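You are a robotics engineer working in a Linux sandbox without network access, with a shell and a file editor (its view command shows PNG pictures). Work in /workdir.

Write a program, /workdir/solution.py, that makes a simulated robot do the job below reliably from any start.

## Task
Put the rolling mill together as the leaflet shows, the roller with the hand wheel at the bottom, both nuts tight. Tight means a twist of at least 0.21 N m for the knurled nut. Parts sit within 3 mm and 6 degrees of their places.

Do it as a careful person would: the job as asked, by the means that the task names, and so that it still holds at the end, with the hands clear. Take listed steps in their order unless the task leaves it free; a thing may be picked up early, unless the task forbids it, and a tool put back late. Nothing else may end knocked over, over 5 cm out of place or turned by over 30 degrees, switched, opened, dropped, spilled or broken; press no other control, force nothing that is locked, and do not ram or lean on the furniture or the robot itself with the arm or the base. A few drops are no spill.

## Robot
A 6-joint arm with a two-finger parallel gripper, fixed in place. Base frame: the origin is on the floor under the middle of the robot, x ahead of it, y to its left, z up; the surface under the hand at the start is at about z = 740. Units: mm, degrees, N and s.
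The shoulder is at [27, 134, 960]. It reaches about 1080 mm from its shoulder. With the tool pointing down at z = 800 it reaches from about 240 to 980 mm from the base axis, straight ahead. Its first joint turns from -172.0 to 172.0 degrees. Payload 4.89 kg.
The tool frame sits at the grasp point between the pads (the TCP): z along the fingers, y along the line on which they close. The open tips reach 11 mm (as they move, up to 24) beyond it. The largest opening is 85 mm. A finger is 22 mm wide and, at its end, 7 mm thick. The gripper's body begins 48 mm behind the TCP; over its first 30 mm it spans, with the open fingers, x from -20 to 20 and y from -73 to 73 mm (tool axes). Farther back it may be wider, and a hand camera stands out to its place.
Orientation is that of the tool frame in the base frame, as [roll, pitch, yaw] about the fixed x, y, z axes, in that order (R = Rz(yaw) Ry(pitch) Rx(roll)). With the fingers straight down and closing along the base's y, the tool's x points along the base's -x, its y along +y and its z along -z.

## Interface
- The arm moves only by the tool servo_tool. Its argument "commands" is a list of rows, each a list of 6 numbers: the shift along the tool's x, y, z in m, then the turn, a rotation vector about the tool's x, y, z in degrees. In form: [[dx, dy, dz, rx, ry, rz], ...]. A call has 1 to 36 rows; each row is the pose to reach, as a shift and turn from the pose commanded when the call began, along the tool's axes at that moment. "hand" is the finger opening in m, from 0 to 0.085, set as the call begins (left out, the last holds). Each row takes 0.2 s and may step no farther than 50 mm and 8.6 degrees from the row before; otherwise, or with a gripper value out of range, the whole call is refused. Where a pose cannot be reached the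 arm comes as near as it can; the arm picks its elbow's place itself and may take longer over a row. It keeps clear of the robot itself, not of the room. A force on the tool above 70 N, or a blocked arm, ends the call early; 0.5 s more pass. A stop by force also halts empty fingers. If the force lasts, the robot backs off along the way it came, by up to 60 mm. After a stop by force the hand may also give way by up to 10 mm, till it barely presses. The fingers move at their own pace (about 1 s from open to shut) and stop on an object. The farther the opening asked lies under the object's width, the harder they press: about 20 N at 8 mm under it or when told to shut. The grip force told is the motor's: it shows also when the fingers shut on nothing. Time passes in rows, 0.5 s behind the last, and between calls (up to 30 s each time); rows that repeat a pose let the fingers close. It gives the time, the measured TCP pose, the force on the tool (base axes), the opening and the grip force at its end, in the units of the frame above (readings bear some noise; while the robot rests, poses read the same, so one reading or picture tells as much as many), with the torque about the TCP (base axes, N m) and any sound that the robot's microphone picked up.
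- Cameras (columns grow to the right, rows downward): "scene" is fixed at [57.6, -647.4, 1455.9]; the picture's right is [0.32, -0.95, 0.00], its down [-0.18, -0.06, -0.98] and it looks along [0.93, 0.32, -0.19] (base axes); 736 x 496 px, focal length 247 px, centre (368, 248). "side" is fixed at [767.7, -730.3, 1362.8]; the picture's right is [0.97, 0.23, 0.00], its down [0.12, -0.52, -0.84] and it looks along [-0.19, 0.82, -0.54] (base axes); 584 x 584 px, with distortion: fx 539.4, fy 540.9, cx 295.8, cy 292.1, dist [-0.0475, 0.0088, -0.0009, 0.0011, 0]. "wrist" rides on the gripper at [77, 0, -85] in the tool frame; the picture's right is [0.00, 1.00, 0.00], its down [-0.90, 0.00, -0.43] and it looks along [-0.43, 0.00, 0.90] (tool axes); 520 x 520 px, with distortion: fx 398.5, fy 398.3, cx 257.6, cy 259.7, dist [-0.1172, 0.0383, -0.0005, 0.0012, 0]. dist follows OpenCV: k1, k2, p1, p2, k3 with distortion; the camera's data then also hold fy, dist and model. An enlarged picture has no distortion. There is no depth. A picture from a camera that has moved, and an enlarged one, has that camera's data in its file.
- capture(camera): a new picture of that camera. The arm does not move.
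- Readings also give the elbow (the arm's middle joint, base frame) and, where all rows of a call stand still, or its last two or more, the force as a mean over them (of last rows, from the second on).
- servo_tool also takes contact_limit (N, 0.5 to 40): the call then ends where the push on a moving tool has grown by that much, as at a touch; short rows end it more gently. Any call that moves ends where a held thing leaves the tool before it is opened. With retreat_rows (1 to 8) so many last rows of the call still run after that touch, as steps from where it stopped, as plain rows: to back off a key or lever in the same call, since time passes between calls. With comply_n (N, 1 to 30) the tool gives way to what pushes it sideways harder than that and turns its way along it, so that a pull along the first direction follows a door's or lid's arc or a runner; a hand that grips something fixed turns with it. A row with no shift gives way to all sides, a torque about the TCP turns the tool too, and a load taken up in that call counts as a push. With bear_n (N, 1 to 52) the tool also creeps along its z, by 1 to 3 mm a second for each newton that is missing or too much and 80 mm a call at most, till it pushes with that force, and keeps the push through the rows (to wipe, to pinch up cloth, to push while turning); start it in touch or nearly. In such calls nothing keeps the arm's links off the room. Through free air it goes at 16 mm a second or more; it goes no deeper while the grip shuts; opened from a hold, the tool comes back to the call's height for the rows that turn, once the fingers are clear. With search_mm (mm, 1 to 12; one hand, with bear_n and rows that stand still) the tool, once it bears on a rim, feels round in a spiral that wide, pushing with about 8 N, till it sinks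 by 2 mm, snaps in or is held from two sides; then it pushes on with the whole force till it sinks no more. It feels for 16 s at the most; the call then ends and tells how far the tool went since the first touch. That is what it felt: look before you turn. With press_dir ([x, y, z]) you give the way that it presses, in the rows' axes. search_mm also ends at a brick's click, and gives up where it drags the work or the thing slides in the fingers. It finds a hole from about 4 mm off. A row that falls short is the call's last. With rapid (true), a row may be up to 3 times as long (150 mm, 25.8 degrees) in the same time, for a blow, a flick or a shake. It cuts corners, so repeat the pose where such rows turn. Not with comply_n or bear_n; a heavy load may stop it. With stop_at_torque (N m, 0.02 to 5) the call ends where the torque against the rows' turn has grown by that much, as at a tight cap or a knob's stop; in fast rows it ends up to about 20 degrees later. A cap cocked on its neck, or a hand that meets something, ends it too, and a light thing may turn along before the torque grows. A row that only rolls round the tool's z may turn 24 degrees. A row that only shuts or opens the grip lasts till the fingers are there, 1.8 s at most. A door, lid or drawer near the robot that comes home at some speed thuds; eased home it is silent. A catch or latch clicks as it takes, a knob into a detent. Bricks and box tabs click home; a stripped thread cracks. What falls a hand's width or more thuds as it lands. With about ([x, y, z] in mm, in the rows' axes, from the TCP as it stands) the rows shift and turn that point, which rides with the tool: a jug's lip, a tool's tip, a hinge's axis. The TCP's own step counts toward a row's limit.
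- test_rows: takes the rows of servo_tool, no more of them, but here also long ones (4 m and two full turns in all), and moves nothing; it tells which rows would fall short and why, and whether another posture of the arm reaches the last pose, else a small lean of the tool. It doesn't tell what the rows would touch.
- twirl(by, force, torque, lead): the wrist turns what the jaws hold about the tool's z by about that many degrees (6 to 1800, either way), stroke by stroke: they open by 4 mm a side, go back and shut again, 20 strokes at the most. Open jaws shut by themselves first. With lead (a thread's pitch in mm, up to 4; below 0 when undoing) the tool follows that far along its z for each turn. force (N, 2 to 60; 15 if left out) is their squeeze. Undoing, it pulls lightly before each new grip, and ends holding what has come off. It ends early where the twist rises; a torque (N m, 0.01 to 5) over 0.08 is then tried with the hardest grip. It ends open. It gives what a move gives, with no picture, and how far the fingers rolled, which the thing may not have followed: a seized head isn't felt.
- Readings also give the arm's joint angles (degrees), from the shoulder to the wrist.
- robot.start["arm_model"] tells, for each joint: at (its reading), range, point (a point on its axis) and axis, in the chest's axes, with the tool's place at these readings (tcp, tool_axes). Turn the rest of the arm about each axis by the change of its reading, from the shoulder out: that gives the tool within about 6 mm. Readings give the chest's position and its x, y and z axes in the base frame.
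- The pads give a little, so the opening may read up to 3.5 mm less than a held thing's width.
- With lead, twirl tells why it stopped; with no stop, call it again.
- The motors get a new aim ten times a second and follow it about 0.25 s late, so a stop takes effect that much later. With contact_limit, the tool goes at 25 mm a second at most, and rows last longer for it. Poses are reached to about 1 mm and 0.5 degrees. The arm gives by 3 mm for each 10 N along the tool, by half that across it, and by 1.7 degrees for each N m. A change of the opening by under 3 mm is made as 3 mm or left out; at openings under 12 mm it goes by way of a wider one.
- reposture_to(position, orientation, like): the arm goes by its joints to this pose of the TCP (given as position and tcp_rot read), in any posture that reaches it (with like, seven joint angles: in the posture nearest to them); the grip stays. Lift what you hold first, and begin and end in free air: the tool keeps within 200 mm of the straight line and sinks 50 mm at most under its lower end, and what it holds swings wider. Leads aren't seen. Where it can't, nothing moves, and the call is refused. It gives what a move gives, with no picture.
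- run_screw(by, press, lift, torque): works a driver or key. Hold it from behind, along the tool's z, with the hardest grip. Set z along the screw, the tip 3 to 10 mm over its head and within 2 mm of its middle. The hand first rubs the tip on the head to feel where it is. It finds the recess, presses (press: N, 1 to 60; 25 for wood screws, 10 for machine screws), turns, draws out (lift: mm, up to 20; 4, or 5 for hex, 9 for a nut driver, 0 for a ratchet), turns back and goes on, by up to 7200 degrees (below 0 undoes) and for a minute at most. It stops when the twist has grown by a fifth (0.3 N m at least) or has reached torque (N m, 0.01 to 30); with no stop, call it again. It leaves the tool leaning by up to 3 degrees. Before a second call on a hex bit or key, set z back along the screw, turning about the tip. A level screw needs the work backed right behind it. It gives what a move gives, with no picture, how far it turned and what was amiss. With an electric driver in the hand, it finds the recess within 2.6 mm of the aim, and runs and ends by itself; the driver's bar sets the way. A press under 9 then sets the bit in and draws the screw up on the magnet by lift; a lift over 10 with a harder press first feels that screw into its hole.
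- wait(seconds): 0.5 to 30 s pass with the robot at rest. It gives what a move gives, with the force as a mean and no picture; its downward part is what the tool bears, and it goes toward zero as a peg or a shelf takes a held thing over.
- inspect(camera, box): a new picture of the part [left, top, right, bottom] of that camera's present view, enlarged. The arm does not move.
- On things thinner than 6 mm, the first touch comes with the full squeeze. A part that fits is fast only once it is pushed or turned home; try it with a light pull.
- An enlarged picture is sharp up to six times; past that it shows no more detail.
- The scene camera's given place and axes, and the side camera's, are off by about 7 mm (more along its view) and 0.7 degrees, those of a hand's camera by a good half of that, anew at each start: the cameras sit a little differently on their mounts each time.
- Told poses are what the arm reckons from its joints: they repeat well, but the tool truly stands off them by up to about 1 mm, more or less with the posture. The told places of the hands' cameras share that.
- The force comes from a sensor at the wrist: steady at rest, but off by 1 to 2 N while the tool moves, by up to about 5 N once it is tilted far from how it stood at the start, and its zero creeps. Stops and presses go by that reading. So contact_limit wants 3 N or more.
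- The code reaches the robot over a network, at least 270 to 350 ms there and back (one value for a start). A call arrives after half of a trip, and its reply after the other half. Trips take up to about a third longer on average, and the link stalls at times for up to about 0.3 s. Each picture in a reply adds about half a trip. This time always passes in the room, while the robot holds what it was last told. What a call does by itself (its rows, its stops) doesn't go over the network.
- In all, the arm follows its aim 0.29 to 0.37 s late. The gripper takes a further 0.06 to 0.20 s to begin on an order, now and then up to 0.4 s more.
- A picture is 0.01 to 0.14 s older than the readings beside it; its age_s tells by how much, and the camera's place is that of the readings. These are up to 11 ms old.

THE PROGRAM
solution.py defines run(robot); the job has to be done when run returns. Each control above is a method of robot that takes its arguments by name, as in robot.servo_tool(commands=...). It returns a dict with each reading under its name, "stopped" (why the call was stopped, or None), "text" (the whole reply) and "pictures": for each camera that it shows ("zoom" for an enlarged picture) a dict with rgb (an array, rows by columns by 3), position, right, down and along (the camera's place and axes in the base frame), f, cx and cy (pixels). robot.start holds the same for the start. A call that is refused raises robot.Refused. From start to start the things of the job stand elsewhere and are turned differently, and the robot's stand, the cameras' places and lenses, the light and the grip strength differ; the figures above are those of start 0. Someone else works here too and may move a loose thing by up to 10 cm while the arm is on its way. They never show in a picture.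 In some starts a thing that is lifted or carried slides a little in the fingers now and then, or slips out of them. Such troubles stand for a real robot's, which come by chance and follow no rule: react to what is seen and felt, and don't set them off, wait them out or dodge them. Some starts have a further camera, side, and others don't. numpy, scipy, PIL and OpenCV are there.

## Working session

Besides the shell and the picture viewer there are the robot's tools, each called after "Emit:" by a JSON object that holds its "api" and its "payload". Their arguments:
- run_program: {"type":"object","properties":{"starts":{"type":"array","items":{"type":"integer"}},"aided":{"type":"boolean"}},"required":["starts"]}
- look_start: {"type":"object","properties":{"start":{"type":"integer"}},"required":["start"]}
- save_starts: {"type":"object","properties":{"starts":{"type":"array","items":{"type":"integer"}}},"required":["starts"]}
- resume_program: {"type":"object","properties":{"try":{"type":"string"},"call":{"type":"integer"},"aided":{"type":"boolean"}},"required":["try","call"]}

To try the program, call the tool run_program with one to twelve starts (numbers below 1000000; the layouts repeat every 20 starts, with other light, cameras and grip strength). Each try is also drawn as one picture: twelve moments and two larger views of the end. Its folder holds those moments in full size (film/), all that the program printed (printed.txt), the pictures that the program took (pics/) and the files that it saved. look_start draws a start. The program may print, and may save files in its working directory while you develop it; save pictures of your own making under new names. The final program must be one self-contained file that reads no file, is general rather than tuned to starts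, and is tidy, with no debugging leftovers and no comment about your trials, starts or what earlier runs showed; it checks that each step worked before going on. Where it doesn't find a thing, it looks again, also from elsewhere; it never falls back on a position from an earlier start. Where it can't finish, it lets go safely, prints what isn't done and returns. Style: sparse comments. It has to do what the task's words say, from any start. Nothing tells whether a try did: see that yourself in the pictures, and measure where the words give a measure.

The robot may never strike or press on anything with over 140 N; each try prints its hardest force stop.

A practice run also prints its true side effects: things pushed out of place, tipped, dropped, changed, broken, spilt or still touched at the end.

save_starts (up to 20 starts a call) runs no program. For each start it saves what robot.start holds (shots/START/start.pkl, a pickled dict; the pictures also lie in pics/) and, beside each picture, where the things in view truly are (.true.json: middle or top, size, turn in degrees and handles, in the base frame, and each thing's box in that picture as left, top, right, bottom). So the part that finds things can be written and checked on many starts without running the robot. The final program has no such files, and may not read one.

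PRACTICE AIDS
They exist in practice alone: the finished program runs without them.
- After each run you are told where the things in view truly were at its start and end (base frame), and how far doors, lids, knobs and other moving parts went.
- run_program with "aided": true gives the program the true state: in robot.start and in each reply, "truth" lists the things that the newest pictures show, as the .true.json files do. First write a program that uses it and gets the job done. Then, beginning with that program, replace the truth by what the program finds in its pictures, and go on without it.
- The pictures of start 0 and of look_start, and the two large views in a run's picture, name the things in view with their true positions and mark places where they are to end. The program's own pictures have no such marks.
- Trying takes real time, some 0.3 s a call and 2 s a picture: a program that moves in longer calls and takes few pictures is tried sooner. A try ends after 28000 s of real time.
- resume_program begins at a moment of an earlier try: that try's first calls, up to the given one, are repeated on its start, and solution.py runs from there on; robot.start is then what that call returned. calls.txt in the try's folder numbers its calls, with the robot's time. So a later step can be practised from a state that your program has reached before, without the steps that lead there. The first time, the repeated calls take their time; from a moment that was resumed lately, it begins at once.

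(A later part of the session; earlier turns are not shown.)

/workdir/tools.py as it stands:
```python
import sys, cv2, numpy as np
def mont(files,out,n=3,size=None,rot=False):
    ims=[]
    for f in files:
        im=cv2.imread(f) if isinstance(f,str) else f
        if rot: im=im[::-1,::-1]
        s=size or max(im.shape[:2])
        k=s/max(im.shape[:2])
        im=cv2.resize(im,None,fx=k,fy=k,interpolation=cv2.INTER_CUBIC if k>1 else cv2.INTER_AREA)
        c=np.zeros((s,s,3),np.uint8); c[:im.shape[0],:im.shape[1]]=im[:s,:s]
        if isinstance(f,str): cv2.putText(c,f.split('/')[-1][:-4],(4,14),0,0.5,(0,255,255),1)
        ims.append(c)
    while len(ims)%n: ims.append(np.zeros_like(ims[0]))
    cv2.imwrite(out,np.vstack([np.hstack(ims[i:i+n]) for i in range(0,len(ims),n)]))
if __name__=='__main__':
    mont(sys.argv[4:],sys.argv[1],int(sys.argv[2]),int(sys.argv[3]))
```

```bash
cd /workdir; grep -v '^  \[' runs/008_start3/log.txt | cut -c1-190 | head -150
```

```text
calibrate: True [-1.26  1.36  4.01  0.24 -0.2  -0.01] v2 finger pads=0.77
refit_mill: True [640.64 118.81 748.94   0.06   0.08 -45.01] v3 mill frame=0.75
find_leaflet: [ 61.7  153.73  -8.95   0.01  -0.     0.97] [0.09 0.23] v5 leaflet=0.82
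identify: False [  -8.84 -149.73   16.56] v8 feed table=0.32
identify: False [ 43.64 121.19  15.32] v9 feed table=0.29
identify: True [108.56  36.89   8.16] v10 knurled nut=0.38 bronze saddle=0.95
identify: False [-154.92   62.78    7.72] v11 knurled nut=0.37 pressure block=0.36
identify: True [193.39 -51.56   8.34] v12 spring block=0.94
identify: True [ -10.38 -135.75    8.05] v13 knurled nut=0.33 bronze saddle=0.79 pressure block=0.82
identify: True [229.76  40.58   8.35] v14 knurled nut=0.39 bronze saddle=0.77 pressure block=0.89
identify: False [236.77 -82.22   8.43] v15 knurled nut=0.42 bronze saddle=0.39
identify: True [ 45.69 112.59   8.02] v16 spring block=0.88
identify: True [  77.08 -137.07    8.19] v17 knurled nut=0.72
identify: True [ 254.73 -170.86    8.5 ] v18 knurled nut=0.82
identify: True [-209.59   52.77   30.62] v21 plain roller=0.63
identify: True [-210.05  -29.79   29.34] v22 pattern roller=0.88
identify: True [-189.76 -114.93   15.17] v23 yoke=0.95
identify: False [-181.67 -257.5    22.3 ] v24 feed table=0.37
identify: True [254.49 -95.66  11.24] v27 feed table=0.93
identify: True [ 319.89 -132.29    8.59] v28 bronze saddle=0.85
survey: True 
    bronze saddle [111.73  35.63  10.22] tilt 0 
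    spring block [193.35 -54.15  16.33] tilt 0 
    pressure block [  -7.74 -139.76    8.12] tilt 1 
    pressure block [234.61  39.13   9.33] tilt 0 
    spring block [ 48.79 112.49  11.55] tilt 22 
    knurled nut [  79.14 -141.25    7.36] tilt 1 
    knurled nut [ 257.74 -171.95    8.49] tilt 0 
    plain roller [-209.88   55.15   30.9 ] tilt 0 
    pattern roller [-209.88  -29.88   30.67] tilt 0 
    yoke [-189.87 -115.11   15.03] tilt 0 
    feed table [260.87 -95.4   10.46] tilt 4 
    bronze saddle [ 321.5  -134.98    8.45] tilt 1
refresh: True [112.86  36.1    9.74  -0.5   -0.01 140.26] v30 bronze saddle=0.96
approach: bronze saddle direct w=20.8 open=36.8 cost=0 lean=0
take: [  -0.     -0.     21.02  127.28 -127.28   -0.  ] [0.03, 0.23, -0.01]
sight_part: [  -0.55    0.04   20.92 -127.04  127.27   -0.18] v37 bronze saddle=0.91
refit_mill: True [640.79 118.22 748.86  -0.07   0.1  -45.  ] v37 bronze saddle=0.91 mill frame=0.78
sight_part: [  -0.58    0.07   20.89 -127.04  127.22   -0.59] v39 bronze saddle=0.90
refit_mill: True [640.79 118.19 748.76  -0.17   0.11 -45.01] v39 bronze saddle=0.90 mill frame=0.81
sight_part: [  -0.58    0.07   20.88 -127.11  127.28   -0.63] v41 bronze saddle=0.91
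refit_mill: True [640.95 117.98 748.89  -0.16   0.1  -45.  ] v41 bronze saddle=0.91 mill frame=0.80
aim: [-42.   0. 114.   0.  -0.  -0.]
lower: end 13.0 got 13.0
refit_mill: True [641.25 118.14 748.59  -0.13   0.03 -44.93] v46 mill frame=0.88
check: bronze saddle [ 0.11 -0.05  0.16  0.15 -0.03  0.36] v46 mill frame=0.88 bronze saddle=0.93 real 410
refresh: True [ 321.1  -135.63    9.     -0.21   -0.21 -176.04] v48 bronze saddle=0.96
approach: bronze saddle direct w=20.8 open=36.8 cost=0 lean=0
take: [  -0.      0.     21.02  127.28 -127.28   -0.  ] [0.02, 0.06, -0.02]
sight_part: [   0.48    0.04   20.65  127.05 -127.46    0.53] v54 bronze saddle=0.88
refit_mill: True [640.69 117.94 748.78  -0.12   0.09 -44.88] v54 bronze saddle=0.88 mill frame=0.74
sight_part: [   0.39    0.03   20.63 -126.84  127.58   -0.45] v56 bronze saddle=0.87
refit_mill: True [640.66 117.97 748.64  -0.11   0.1  -44.84] v56 bronze saddle=0.87 mill frame=0.77
aim: [ 42.   0. 114.   0.  -0.   0.]
lower: end 13.0 got 13.0
refit_mill: True [640.87 118.26 748.55  -0.12   0.09 -44.94] v61 mill frame=0.90
check: bronze saddle [ 0.46  0.11  0.2   0.27  0.03 -0.31] v61 mill frame=0.90 bronze saddle=0.91 real 547
refresh: True [-208.72   55.58   29.81    0.14   -0.65   -0.11] v63 plain roller=0.63
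approach: plain roller direct w=32 open=48 cost=0 lean=1
take: [   8.      0.     14.29   -0.   -180.     -0.  ] [0.12, 0.1, -0.02]
sight_part: [   8.91    0.03   11.99    0.08 -179.19   -0.  ] v69 plain roller=0.83
refit_mill: True [641.22 118.64 749.51   0.08   0.05 -45.  ] v69 plain roller=0.83 mill frame=0.79
sight_part: [   8.87    0.03   12.11    0.   -179.21    0.  ] v71 plain roller=0.89
refit_mill: True [641.28 118.16 749.04   0.1    0.05 -45.  ] v71 plain roller=0.89 mill frame=0.79
sight_part: [   8.85    0.03   12.1     0.   -179.25    0.  ] v73 plain roller=0.88
refit_mill: True [641.46 118.27 749.26   0.11   0.   -44.98] v73 plain roller=0.88 mill frame=0.80
aim: [-0.  -0.  67.6 -0.   0.  -0. ]
lower: end -1.5 got -1.5
refit_mill: True [641.31 118.37 749.3    0.1    0.03 -45.01] v78 mill frame=0.75
check: plain roller [ 0.36 -0.11 -0.46  0.   -0.06  0.13] v78 mill frame=0.75 plain roller=0.68 real 676
refresh: True [ 48.6  112.06  11.53   5.25  30.45 158.23] v80 spring block=0.91
approach: spring block rest [0. 0. 0.] w=20.8 open=36.8 cost=0 lean=7
take: [   0.     -0.     19.02 -119.27 -119.27   15.7 ] [0.1, 0.03, -0.01]
sight_part: [  -0.01   -0.01   19.07 -119.26 -119.02   15.59] v86 spring block=0.88
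refresh: True [192.86 -54.24  16.86  -0.08  -0.13 101.97] v92 spring block=0.94
approach: spring block direct w=20.8 open=36.8 cost=0 lean=0
take: [   0.     -0.     27.02  127.28 -127.28   -0.  ] [0.05, 0.13, 0.01]
sight_part: [  -0.77   -0.1    27.75 -127.27  127.08   -0.22] v98 spring block=0.91
refit_mill: True [640.81 117.92 748.75  -0.14   0.12 -44.96] v98 spring block=0.91 mill frame=0.79
sight_part: [  -0.79   -0.05   27.76  127.34 -127.07   -0.1 ] v100 spring block=0.91
refit_mill: True [640.9  118.04 748.7   -0.11   0.12 -45.  ] v100 spring block=0.91 mill frame=0.83
aim: [-42.    0.  121.5  -0.   -0.   -0. ]
lower: end -1.5 got -1.5
refit_mill: True [640.87 118.01 748.53  -0.2    0.04 -45.02] v105 mill frame=0.89
check: spring block [ 0.15 -0.29  0.36  0.23  0.22  0.34] v105 mill frame=0.89 spring block=0.94 real 958
refresh: True [ 169.96 -149.2    16.32    0.19   -0.11  165.17] v107 spring block=0.96
approach: spring block direct w=20.8 open=36.8 cost=0 lean=0
take: [  -0.      0.     27.02  127.28 -127.28   -0.  ] [-0.04, 0.01, -0.01]
sight_part: [  -0.03   -0.02   27.34  126.93 -127.43   -0.63] v113 spring block=0.89
refit_mill: True [640.77 117.92 748.79  -0.12   0.11 -44.98] v113 spring block=0.89 mill frame=0.77
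sight_part: [   0.14   -0.12   27.18  127.31 -127.17   -0.67] v115 spring block=0.89
refit_mill: True [640.72 118.16 748.82  -0.07   0.09 -44.88] v115 spring block=0.89 mill frame=0.79
sight_part: [   0.04   -0.13   27.26  127.44 -127.06   -0.69] v117 spring block=0.89
refit_mill: True [640.92 118.02 748.76  -0.1    0.1  -44.86] v117 spring block=0.89 mill frame=0.81
sight_part: [  -0.12   -0.13   27.43 -127.53  127.      0.68] v119 spring block=0.88
refit_mill: True [640.82 118.23 748.8   -0.06   0.11 -44.88] v119 spring block=0.88 mill frame=0.82
aim: [ 42.    0.  121.5   0.   -0.   -0. ]
lower: end -1.5 got -1.5
refit_mill: True [640.76 118.21 748.85  -0.14   0.14 -44.94] v124 mill frame=0.89
check: spring block [-0.11 -0.38  0.35 -0.09 -0.57  0.18] v124 mill frame=0.89 spring block=0.89 real 1106
refresh: True [-210.    -29.14   30.74    0.05   -0.28  179.94] v126 pattern roller=0.83
approach: pattern roller direct w=32 open=48 cost=0 lean=0
take: [  -0.     -0.     14.29   -0.   -180.     -0.  ] [0.01, 0.12, -0.01]
sight_part: [ -0.22   0.04  13.78   0.14 179.67  -0.  ] v132 pattern roller=0.78
refit_mill: True [641.18 118.65 749.46   0.08   0.05 -44.99] v132 pattern roller=0.78 mill frame=0.77
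sight_part: [ -0.21   0.02  13.72   0.25 179.62   0.  ] v134 pattern roller=0.90
refit_mill: True [641.48 118.38 749.22   0.14   0.06 -45.01] v134 pattern roller=0.90 mill frame=0.76
sight_part: [ -0.2    0.02  13.71   0.26 179.62   0.  ] v136 pattern roller=0.90
refit_mill: True [641.41 118.26 749.34   0.12   0.04 -45.02] v136 pattern roller=0.90 mill frame=0.77
aim: [  0.    0.  100.6  -0.    0.    0. ]
lower: end -1.5 got -1.5
refit_mill: True [641.2  118.41 749.38   0.08   0.11 -45.  ] v141 mill frame=0.74
check: pattern roller [ 0.24 -0.15  0.07  0.   -0.36  0.03] v141 mill frame=0.74 pattern roller=0.78 real 1202
refresh: True [  -7.91 -139.05    9.7     0.03    0.21  -80.07] v143 pressure block=0.93
approach: pressure block direct w=20.8 open=36.8 cost=0 lean=0
take: [  -0.      0.     25.52 -127.28  127.28    0.  ] [0.09, 0.06, -0.02]
sight_part: [  -0.21   -0.07   25.71  126.97 -126.5    -1.02] v149 pressure block=0.90
refit_mill: True [640.95 117.85 748.9    0.     0.02 -45.02] v149 pressure block=0.90 mill frame=0.85
sight_part: [  -0.08   -0.11   25.78 -127.2   126.77   -0.75] v151 pressure block=0.87
refit_mill: True [641.04 117.98 749.38  -0.04  -0.01 -45.04] v151 pressure block=0.87 mill frame=0.87
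sight_part: [  -0.37   -0.06   26.01  126.85 -126.64   -1.11] v153 pressure block=0.90
refit_mill: True [641.05 117.87 749.37  -0.02  -0.01 -45.04] v153 pressure block=0.90 mill frame=0.86
sight_part: [  -0.02   -0.1    25.68 -127.14  126.73   -0.73] v155 pressure block=0.86
refit_mill: True [640.96 118.14 749.2   -0.02  -0.04 -45.02] v155 pressure block=0.86 mill frame=0.86
aim: [-42.   0. 115.   0.  -0.   0.]
lower: end 5.5 got 5.5
refit_mill: True [640.98 117.98 749.14  -0.1   -0.03 -44.98] v160 mill frame=0.86
check: pressure block [ 0.2   0.54 -0.25  0.05  0.13  0.1 ] v160 mill frame=0.86 pressure block=0.96 real 1329
refresh: True [233.84  39.46   9.52   0.26  -0.03 137.24] v162 pressure block=0.95
approach: pressure block direct w=20.8 open=36.8 cost=0 lean=0
take: [  -0.      0.     25.52  127.28 -127.28   -0.  ] [0.01, 0.16, -0.01]
sight_part: [  -0.47   -0.04   26.14  126.64 -126.55   -1.55] v168 pressure block=0.94
refit_mill: True [640.68 118.12 748.93  -0.02   0.05 -44.91] v168 pressure block=0.94 mill frame=0.81
sight_part: [  -0.41   -0.02   26.05  126.56 -126.53   -1.43] v170 pressure block=0.90
refit_mill: True [640.68 118.09 749.03   0.01   0.09 -44.88] v170 pressure block=0.90 mill frame=0.81
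sight_part: [  -0.41   -0.02   26.06  126.57 -126.5    -1.54] v172 pressure block=0.91
refit_mill: True [640.93 118.19 749.18  -0.     0.09 -44.9 ] v172 pressure block=0.91 mill frame=0.82
aim: [ 42.   0. 115.  -0.   0.  -0.]
lower: end 5.5 got 5.5
refit_mill: True [640.78 118.26 748.98  -0.06   0.13 -44.99] v177 mill frame=0.86
check: pressure block [ 0.01  0.63 -0.51  0.08 -0.    0.72] v177 mill frame=0.86 pressure block=0.93 real 1437
refresh: True [-189.97 -114.74   14.97    0.07    0.06    0.01] v179 yoke=0.98
approach: yoke direct w=54 open=70 cost=0 lean=0
take: [   0.      0.     15.15   -0.   -180.     -0.  ] [0.06, 0.05, -0.01]
sight_part: [ -0.03   0.01  15.65  -0.02 179.67   0.03] v185 yoke=0.95
refit_mill: True [641.12 118.75 749.33  -0.01   0.05 -45.1 ] v185 yoke=0.95 mill frame=0.81
sight_part: [  0.    -0.    15.6    0.01 179.71   0.04] v187 yoke=0.94
refit_mill: True [641.12 118.44 749.38   0.01   0.03 -45.1 ] v187 yoke=0.94 mill frame=0.81
aim: [  0.    0.  127.1   0.    0.   -0. ]
lower: end -1.5 got -1.5
```

View /workdir/runs/008_start3/film.png

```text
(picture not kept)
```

```bash
cd /workdir; awk '/check: yoke/{f=1} f' runs/008_start3/log.txt | cut -c1-900 | grep -v 'refit_mill' | cut -c1-700; echo; tail -32 runs/008_start0/log.txt | cut -c1-260 | head -14
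```

```text
check: yoke [-0.2   0.23 -0.34 -0.03  0.28 -0.36] v192 mill frame=0.79 yoke=0.87 real 1541
  [193] servo_tool 7 {'hand': 0.0437} t=398 p=[597.5, -37.4, 832.3] F=[1.4, -0.1, -0.4] op=43.7 g=0.1   
refresh: True [  79.33 -141.51    8.     -0.68    0.08 -159.9 ] v194 knurled nut=0.82
approach: knurled nut direct w=27.7 open=43.7 cost=0 lean=1
  [195] servo_tool 2 {} t=401 p=[598.8, -36.8, 817.8] F=[0.1, 0.2, 0.3] op=43.7 g=0.1   
  [196] servo_tool 12 {'contact_limit': 6} t=404 p=[598.3, -37.0, 778.2] F=[0.4, -0.3, 0.4] op=43.7 g=0.0   
  [197] servo_tool 1 {'hand': 0.013699999999999999} t=406 p=[598.3, -37.0, 778.3] F=[0.4, -0.6, 0.7] op=27.3 g=41.6   
  [198] servo_tool 5 {} t=408 p=[598.1, -37.0, 818.6] F=[0.7, 0.6, -0.6] op=27.3 g=41.9   
take: [   0.      0.     20.88   68.88 -166.3     0.  ] [-0.08, 0.09, 0.0]
  [199] servo_tool 15 {} t=412 p=[624.9, 163.0, 907.1] F=[0.5, 0.2, -0.5] op=27.3 g=41.9   
sight_part: [  0.08  -0.01  20.93 -68.76 165.99  -0.55] v200 knurled nut=0.90
  [201] servo_tool 3 {} t=414 p=[625.7, 161.5, 899.9] F=[0.7, -0.7, -0.5] op=27.3 g=41.7   
sight_part: [  0.19   0.03  20.82 -68.84 166.2   -0.87] v202 knurled nut=0.91
  [203] servo_tool 3 {} t=417 p=[625.7, 161.4, 900.0] F=[0.8, -0.7, -0.3] op=27.3 g=41.9   
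aim: [-42.   19.  129.6   0.    0.    0. ]
  [204] servo_tool 13 {'contact_limit': 7} t=419 p=[625.6, 161.5, 896.2] F=[0.4, -0.3, 0.5] op=27.3 g=41.9 STOP stopped in row 5: the force on the tool changed by as much as was asked; the commanded pose now lies on the row's line, as far along as the tool got  
lower: end -1.5 got 6.6
  [205] twirl 0 {'by': 1800, 'force': 20, 'torque': 0.33, 'lead': 1} t=486 p=[625.8, 161.4, 894.1] F=[0.8, -1.0, 0.0] op=41.3 g=0.0  time: 485.6
position: [625.8, 161.4, 894.1]
tcp_rot: [-179.3, 0.1, 29.7]
contact_force: [0.8, -1.0, 0.0]
mean force: [0.79, -1.17, 0.03]
torque: [0.14, 0.1, -0.01]
opening: 41.3
grasp_force: 0.0
joint angles: [2.5, 20.7, 0.0, 103.6, 123.8, 89.4, 152.8]
elbow: [209.9, 14.1, 1358.1]
chest position: [0.1, -0.1, 960.0]
chest axes: [[1.0, 0.0, 0.0], [0.0, 1.0, 0.0], [0.0, 0.0, 1.0]]
fingers rolled: 1050.0
strokes: 7 
  [206] twirl 0 {'by': 1800, 'force': 20, 'torque': 0.33, 'lead': 1} t=550 p=[625.8, 161.8, 893.6] F=[0.4, -0.1, -0.1] op=41.3 g=0.1  time: 549.7
position: [625.8, 161.8, 893.6]
tcp_rot: [179.6, 0.0, 29.5]
contact_force: [0.4, -0.1, -0.1]
mean force: [0.31, 0.02, 0.01]
torque: [0.02, 0.04, 0.0]
opening: 41.3
grasp_force: 0.1
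joint angles: [3.0, 20.6, 0.0, 103.9, 124.8, 90.4, 153.4]
elbow: [208.9, 15.0, 1358.0]
chest position: [0.1, -0.1, 960.0]
chest axes: [[1.0, 0.0, 0.0], [0.0, 1.0, 0.0], [0.0, 0.0, 1.0]]
fingers rolled: 900.0
strokes: 6 
  [207] twirl 0 {'by': 1800, 'force': 20, 'torque': 0.33, 'lead': 1} t=585 p=[625.7, 161.6, 893.3] F=[0.6, -0.9, 0.1] op=41.3 g=0.1 STOP the twist at the wrist rose to the torque asked for time: 584.8
position: [625.7, 161.6, 893.3]
tcp_rot: [-179.8, 0.1, 159.5]
contact_force: [0.6, -0.9, 0.1]
mean force: [0.6, -0.65, 0.16]
torque: [0.14, 0.08, -0.01]
opening: 41.3
grasp_force: 0.1
joint angles: [2.9, 20.7, 0.0, 103.9, 124.6, 90.2, 23.3]
elbow: [208.9, 14.1, 1358.0]
chest position: [0.1, -0.1, 960.0]
chest axes: [[1.0, 0.0, 0.0], [0.0, 1.0, 0.0], [0.0, 0.0, 1.0]]
fingers rolled: 202.0
strokes: 4
stopped: the twist at the wrist rose to the torque asked for 
  [208] servo_tool 1 {'hand': 0.0357} t=586 p=[625.7, 161.6, 893.3] F=[0.5, -0.8, 0.3] op=36.3 g=0.0   
  [209] servo_tool 5 {} t=588 p=[625.4, 161.5, 947.9] F=[0.2, 0.3, -0.9] op=36.3 g=0.2   
check: knurled nut [-0.11 -0.07  0.51  0.07  0.4   0.  ] v210 mill frame=0.82 knurled nut=0.75 real 2562
  [211] servo_tool 11 {'hand': 0.0437} t=592 p=[700.3, -184.7, 832.7] F=[0.1, -0.7, 0.1] op=44.5 g=0.1   
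refresh: True [ 259.25 -172.12    6.56    8.87    2.26 -164.75] v212 knurled nut=0.67
approach: knurled nut direct w=27.7 open=43.7 cost=0 lean=6
  [213] servo_tool 3 {} t=595 p=[697.5, -183.1, 816.4] F=[0.7, -0.1, 0.0] op=44.5 g=0.0   
  [214] servo_tool 11 {'contact_limit': 6} t=598 p=[700.7, -185.4, 777.3] F=[-0.4, 0.0, 0.2] op=44.5 g=0.0   
  [215] servo_tool 1 {'hand': 0.013699999999999999} t=600 p=[700.7, -185.4, 776.6] F=[0.1, -0.4, 0.6] op=27.7 g=41.9   
  [216] servo_tool 5 {} t=602 p=[701.2, -184.9, 816.7] F=[0.2, 0.5, -0.6] op=27.7 g=41.7   
take: [   0.     -0.     20.88   68.88 -166.3     0.  ] [-0.08, 0.02, -0.03]
  [217] servo_tool 17 {} t=606 p=[658.5, 76.1, 908.0] F=[0.2, -0.8, -0.7] op=27.7 g=42.2   
sight_part: [   0.06   -0.03   19.75   66.62 -160.84   -2.64] v218 knurled nut=0.86
  [219] servo_tool 4 {} t=608 p=[655.5, 75.5, 898.0] F=[0.1, 0.0, -1.0] op=27.7 g=41.6   
sight_part: [   0.16   -0.02   19.6    66.63 -160.82   -2.41] v220 knurled nut=0.86
  [221] servo_tool 3 {} t=611 p=[655.5, 75.2, 897.0] F=[0.0, 0.6, -0.2] op=27.7 g=41.9   
aim: [ 42.  -19.  129.6  -0.    0.   -0. ]
  [222] servo_tool 13 {'contact_limit': 7} t=612 p=[655.8, 75.3, 894.4] F=[-0.2, 0.1, 0.1] op=27.7 g=41.9 STOP stopped in row 4: the force on the tool changed by as much as was asked; the commanded pose now lies on the row's line, as far along as the tool got  
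lower: end -1.5 got 7.0
  [223] twirl 0 {'by': 1800, 'force': 20, 'torque': 0.33, 'lead': 1} t=678 p=[656.3, 75.6, 892.5] F=[0.1, -0.7, -0.5] op=41.3 g=0.0  time: 678.5
position: [656.3, 75.6, 892.5]
tcp_rot: [177.0, -4.7, 20.3]
contact_force: [0.1, -0.7, -0.5]
mean force: [0.01, -0.73, -0.61]
torque: [0.1, 0.0, 0.01]
opening: 41.3
grasp_force: 0.0
joint angles: [-5.4, 20.6, 0.0, 106.1, 132.2, 90.7, 154.5]
elbow: [209.0, -7.1, 1358.1]
chest position: [0.1, -0.1, 960.0]
chest axes: [[1.0, 0.0, 0.0], [0.0, 1.0, 0.0], [0.0, 0.0, 1.0]]
fingers rolled: 1060.0
strokes: 7 
  [224] twirl 0 {'by': 1800, 'force': 20, 'torque': 0.33, 'lead': 1} t=742 p=[656.3, 75.6, 890.8] F=[0.3, -0.3, 0.0] op=41.3 g=0.0  time: 742.5
position: [656.3, 75.6, 890.8]
tcp_rot: [176.8, -4.3, 19.9]
contact_force: [0.3, -0.3, 0.0]
mean force: [0.23, -0.08, -0.09]
torque: [0.04, 0.05, -0.01]
opening: 41.3
grasp_force: 0.0
joint angles: [-5.2, 20.8, 0.0, 105.9, 132.0, 91.0, 155.0]
elbow: [211.1, -6.9, 1357.1]
chest position: [0.1, -0.1, 960.0]
chest axes: [[1.0, 0.0, 0.0], [0.0, 1.0, 0.0], [0.0, 0.0, 1.0]]
fingers rolled: 900.0
strokes: 6 
  [225] twirl 0 {'by': 1800, 'force': 20, 'torque': 0.33, 'lead': 1} t=778 p=[656.4, 75.4, 890.5] F=[0.6, -0.4, -0.2] op=41.3 g=0.0 STOP the twist at the wrist rose to the torque asked for time: 778.2
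position: [656.4, 75.4, 890.5]
tcp_rot: [-179.9, 5.3, 168.4]
contact_force: [0.6, -0.4, -0.2]
mean force: [0.79, -0.48, -0.26]
torque: [0.07, 0.08, -0.01]
opening: 41.3
grasp_force: 0.0
joint angles: [-5.4, 20.8, 0.0, 106.0, 132.1, 90.6, 6.1]
elbow: [211.1, -6.9, 1357.1]
chest position: [0.1, -0.1, 960.0]
chest axes: [[1.0, 0.0, 0.0], [0.0, 1.0, 0.0], [0.0, 0.0, 1.0]]
fingers rolled: 202.0
strokes: 4
stopped: the twist at the wrist rose to the torque asked for 
  [226] servo_tool 1 {'hand': 0.0357} t=780 p=[656.4, 75.4, 890.5] F=[1.0, -0.7, -0.4] op=36.3 g=0.1   
  [227] servo_tool 5 {} t=782 p=[650.8, 76.8, 945.3] F=[0.2, 0.1, 0.1] op=36.3 g=0.1   
check: knurled nut [-0.27 -0.23  1.67 -0.23 -0.83 -0.  ] v228 mill frame=0.81 knurled nut=0.66 real 3529
  [229] servo_tool 20 {'hand': 0.076} t=787 p=[769.9, -116.0, 828.0] F=[0.8, -0.2, -0.5] op=76.4 g=0.1   
refresh: True [ 260.62  -94.91   14.98    0.63    1.14 -179.65] v230 feed table=0.96
approach: feed table direct w=60 open=76 cost=12 lean=19
  [231] servo_tool 2 {} t=789 p=[771.9, -118.9, 817.0] F=[0.8, -1.4, -0.7] op=76.4 g=0.0   
  [232] servo_tool 11 {'contact_limit': 6} t=792 p=[762.9, -128.5, 778.7] F=[0.4, -0.4, -0.8] op=76.4 g=0.0   
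  [233] servo_tool 1 {'hand': 0.046} t=794 p=[763.0, -128.4, 778.9] F=[0.5, -0.2, 0.0] op=60.1 g=41.6   
  [234] servo_tool 6 {} t=797 p=[762.8, -129.3, 819.2] F=[0.0, 0.1, -1.7] op=60.1 g=41.8   
take: [   0.     -0.     16.86  116.4  -116.4   -20.53] [-0.04, 0.04, -0.01]
  [235] servo_tool 23 {} t=802 p=[615.3, 30.9, 921.1] F=[0.3, -0.4, 0.2] op=60.1 g=42.2   
  [236] servo_tool 9 {} t=805 p=[583.2, 59.6, 841.9] F=[0.4, -1.3, 0.0] op=60.1 g=42.0   
sight_part: [  -0.66   -0.04   16.96  116.81 -116.56  -19.87] v237 feed table=0.84
  [238] servo_tool 6 {} t=808 p=[608.5, 85.0, 833.9] F=[0.3, -0.8, -0.4] op=60.1 g=41.4   
sight_part: [  -0.61   -0.02   16.79  116.98 -116.46  -20.01] v239 feed table=0.87
  [240] servo_tool 3 {} t=810 p=[607.7, 84.2, 835.0] F=[0.3, -0.8, -0.3] op=60.1 g=41.6   
sight_part: [  -0.57   -0.06   16.76  116.9  -116.44  -20.18] v241 feed table=0.89
  [242] servo_tool 3 {} t=813 p=[608.8, 84.6, 834.8] F=[0.8, -0.4, -0.2] op=60.1 g=42.2   
sight_part: [  -0.55   -0.02   16.77  116.65 -116.43  -20.18] v243 feed table=0.88
  [244] servo_tool 3 {} t=815 p=[607.7, 84.3, 834.6] F=[0.4, -0.5, -0.2] op=60.1 g=41.6   
aim: [  0. -42.  70.  -0.   0.   0.]
  [245] servo_tool 13 {'contact_limit': 7} t=819 p=[607.7, 84.2, 824.8] F=[0.4, -0.9, 1.4] op=60.1 g=42.0 STOP stopped in row 13: the force on the tool changed by as much as was asked; the commanded pose now lies on the row's line, as far along as the tool got  
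lower: end -1.5 got -0.0
  [246] servo_tool 1 {'hand': 0.068} t=820 p=[607.7, 84.3, 824.8] F=[0.3, -0.6, 1.1] op=68.6 g=0.0   
  [247] servo_tool 5 {} t=822 p=[594.6, 70.8, 876.8] F=[-0.1, -0.7, 0.2] op=68.6 g=0.0   
check: feed table [-0.14 -0.4   0.32 -0.71  0.09  0.04] v248 mill frame=0.76 feed table=0.87 real 3666

  [169] servo_tool 10 {'contact_limit': 4} t=362 p=[486.6, -14.5, 774.3] F=[0.4, 1.3, 1.3] op=32.0 g=19.5 STOP stopped in row 9: the force on the tool changed by as much as was asked; the commanded pose now lies on the row's line, as far along as the tool got 
  [170] servo_tool 1 {'hand': 0.044} t=364 p=[486.6, -14.5, 774.3] F=[0.2, 1.4, 0.8] op=44.4 g=0.0   
  [171] servo_tool 5 {} t=366 p=[505.8, -49.3, 813.0] F=[-0.4, 1.2, 0.6] op=44.4 g=0.0   
  [172] servo_tool 15 {'hand': 0.0368} t=370 p=[478.6, -1.7, 839.8] F=[-0.4, -0.6, 0.1] op=36.4 g=0.0   
refresh: True [ -30.29 -149.52   10.06    0.64    0.19  164.74] v173 pressure block=0.92
approach: pressure block direct w=20.8 open=36.8 cost=0 lean=0
  [174] servo_tool 3 {} t=373 p=[479.5, -1.5, 824.4] F=[-0.1, -0.6, 0.4] op=36.4 g=0.2   
  [175] servo_tool 11 {'contact_limit': 6} t=376 p=[479.8, -1.5, 785.1] F=[0.2, -0.8, 0.1] op=36.4 g=0.0   
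  [176] servo_tool 1 {'hand': 0.0068000000000000005} t=378 p=[479.9, -1.5, 785.1] F=[0.2, -1.1, 0.0] op=20.8 g=19.8   
  [177] servo_tool 5 {} t=380 p=[479.7, -1.7, 824.8] F=[0.1, -0.2, -1.0] op=20.8 g=20.1   
take: [   0.     -0.     25.52 -127.28  127.28    0.  ] [0.0, 0.06, -0.04]
  [178] servo_tool 11 {} t=382 p=[575.1, 20.0, 891.9] F=[-0.1, -0.7, -0.1] op=7.2 g=0.0 STOP stopped in row 6: the held thing left the tool; the commanded pose is now the measured one  
Traceback (most recent call last):
  File "solution.py", line 1326, in run
```

```bash
cd /workdir; r=runs/008_start3; python3 tools.py tmp/m.png 4 480 $r/o212.jpg $r/o218.jpg $r/o228.jpg $r/o241.jpg $r/o041.jpg $r/o071.jpg $r/o187.jpg $r/o046.jpg; ls $r/film; python3 - <<'E'
import cv2,glob
f=sorted(glob.glob('/workdir/runs/008_start3/film/*'))
print(f)
E
```

```text
00_0s.png
01_29s.png
02_54s.png
03_88s.png
04_121s.png
05_158s.png
06_203s.png
07_257s.png
08_321s.png
09_395s.png
10_585s.png
11_823s.png
['/workdir/runs/008_start3/film/00_0s.png', '/workdir/runs/008_start3/film/01_29s.png', '/workdir/runs/008_start3/film/02_54s.png', '/workdir/runs/008_start3/film/03_88s.png', '/workdir/runs/008_start3/film/04_121s.png', '/workdir/runs/008_start3/film/05_158s.png', '/workdir/runs/008_start3/film/06_203s.png', '/workdir/runs/008_start3/film/07_257s.png', '/workdir/runs/008_start3/film/08_321s.png', '/workdir/runs/008_start3/film/09_395s.png', '/workdir/runs/008_start3/film/10_585s.png', '/workdir/runs/008_start3/film/11_823s.png']
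```

View /workdir/tmp/m.png

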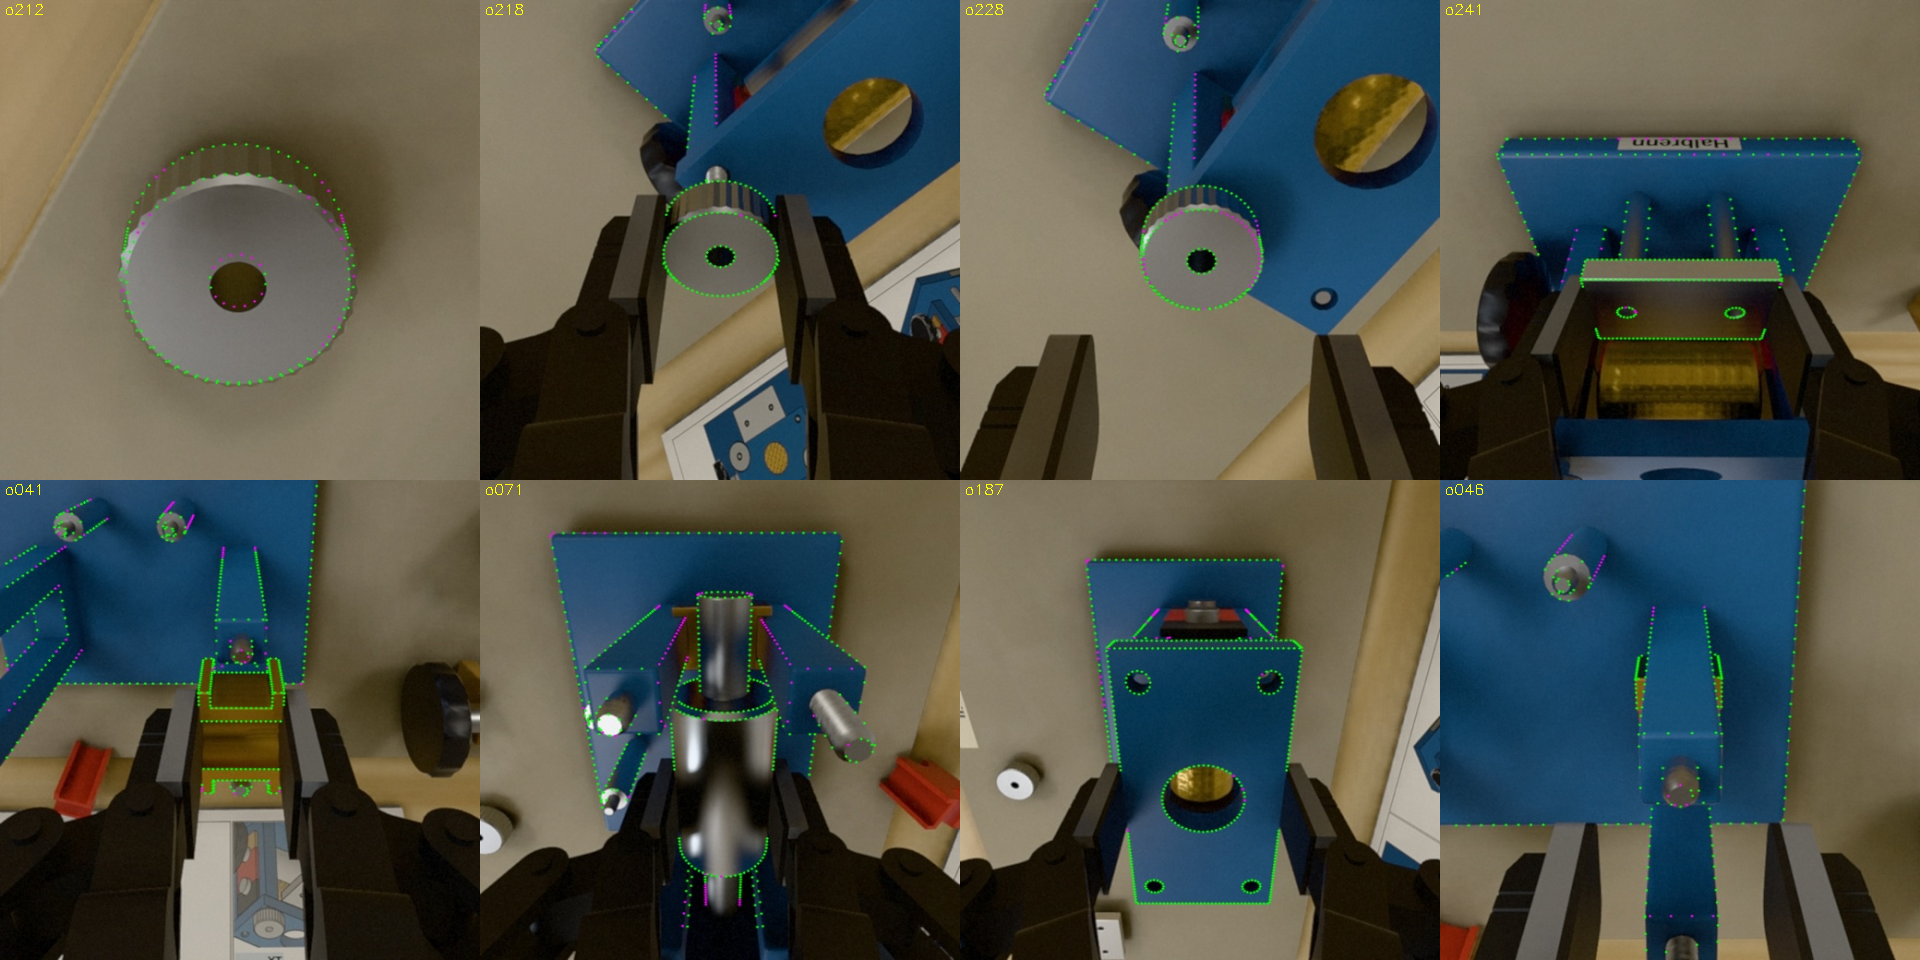

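```bash
cd /workdir; ls; wc -l src/*.py wrap.py; cat build.sh mk.sh
```

```text
build.sh
chk.py
collect.py
core.py
dev.py
ds.py
explore_lib.py
fitdims.py
fitdims2.py
fitdims3.py
fitdims4.py
mk.sh
pics
runs
shots
solution.py
src
start0
t1.py
t10.py
t11.py
t2.py
t3.py
t4.py
t5.py
t6.py
t7.py
t8.py
t9.py
tmp
tools.py
tri.py
wrap.py
  151 src/a_geom.py
  133 src/b_models.py
  145 src/c_vision.py
  116 src/d_search.py
   90 src/e_arm.py
  109 src/f_room.py
  159 src/g_scout.py
  126 src/h_grips.py
  224 src/i_job.py
   75 wrap.py
 1328 total
#!/bin/bash
cd /workdir; cat src/[a-y]_*.py > core.py
#!/bin/bash
cd /workdir; ./build.sh; cat core.py wrap.py > solution.py; python3 -c "import core"
```

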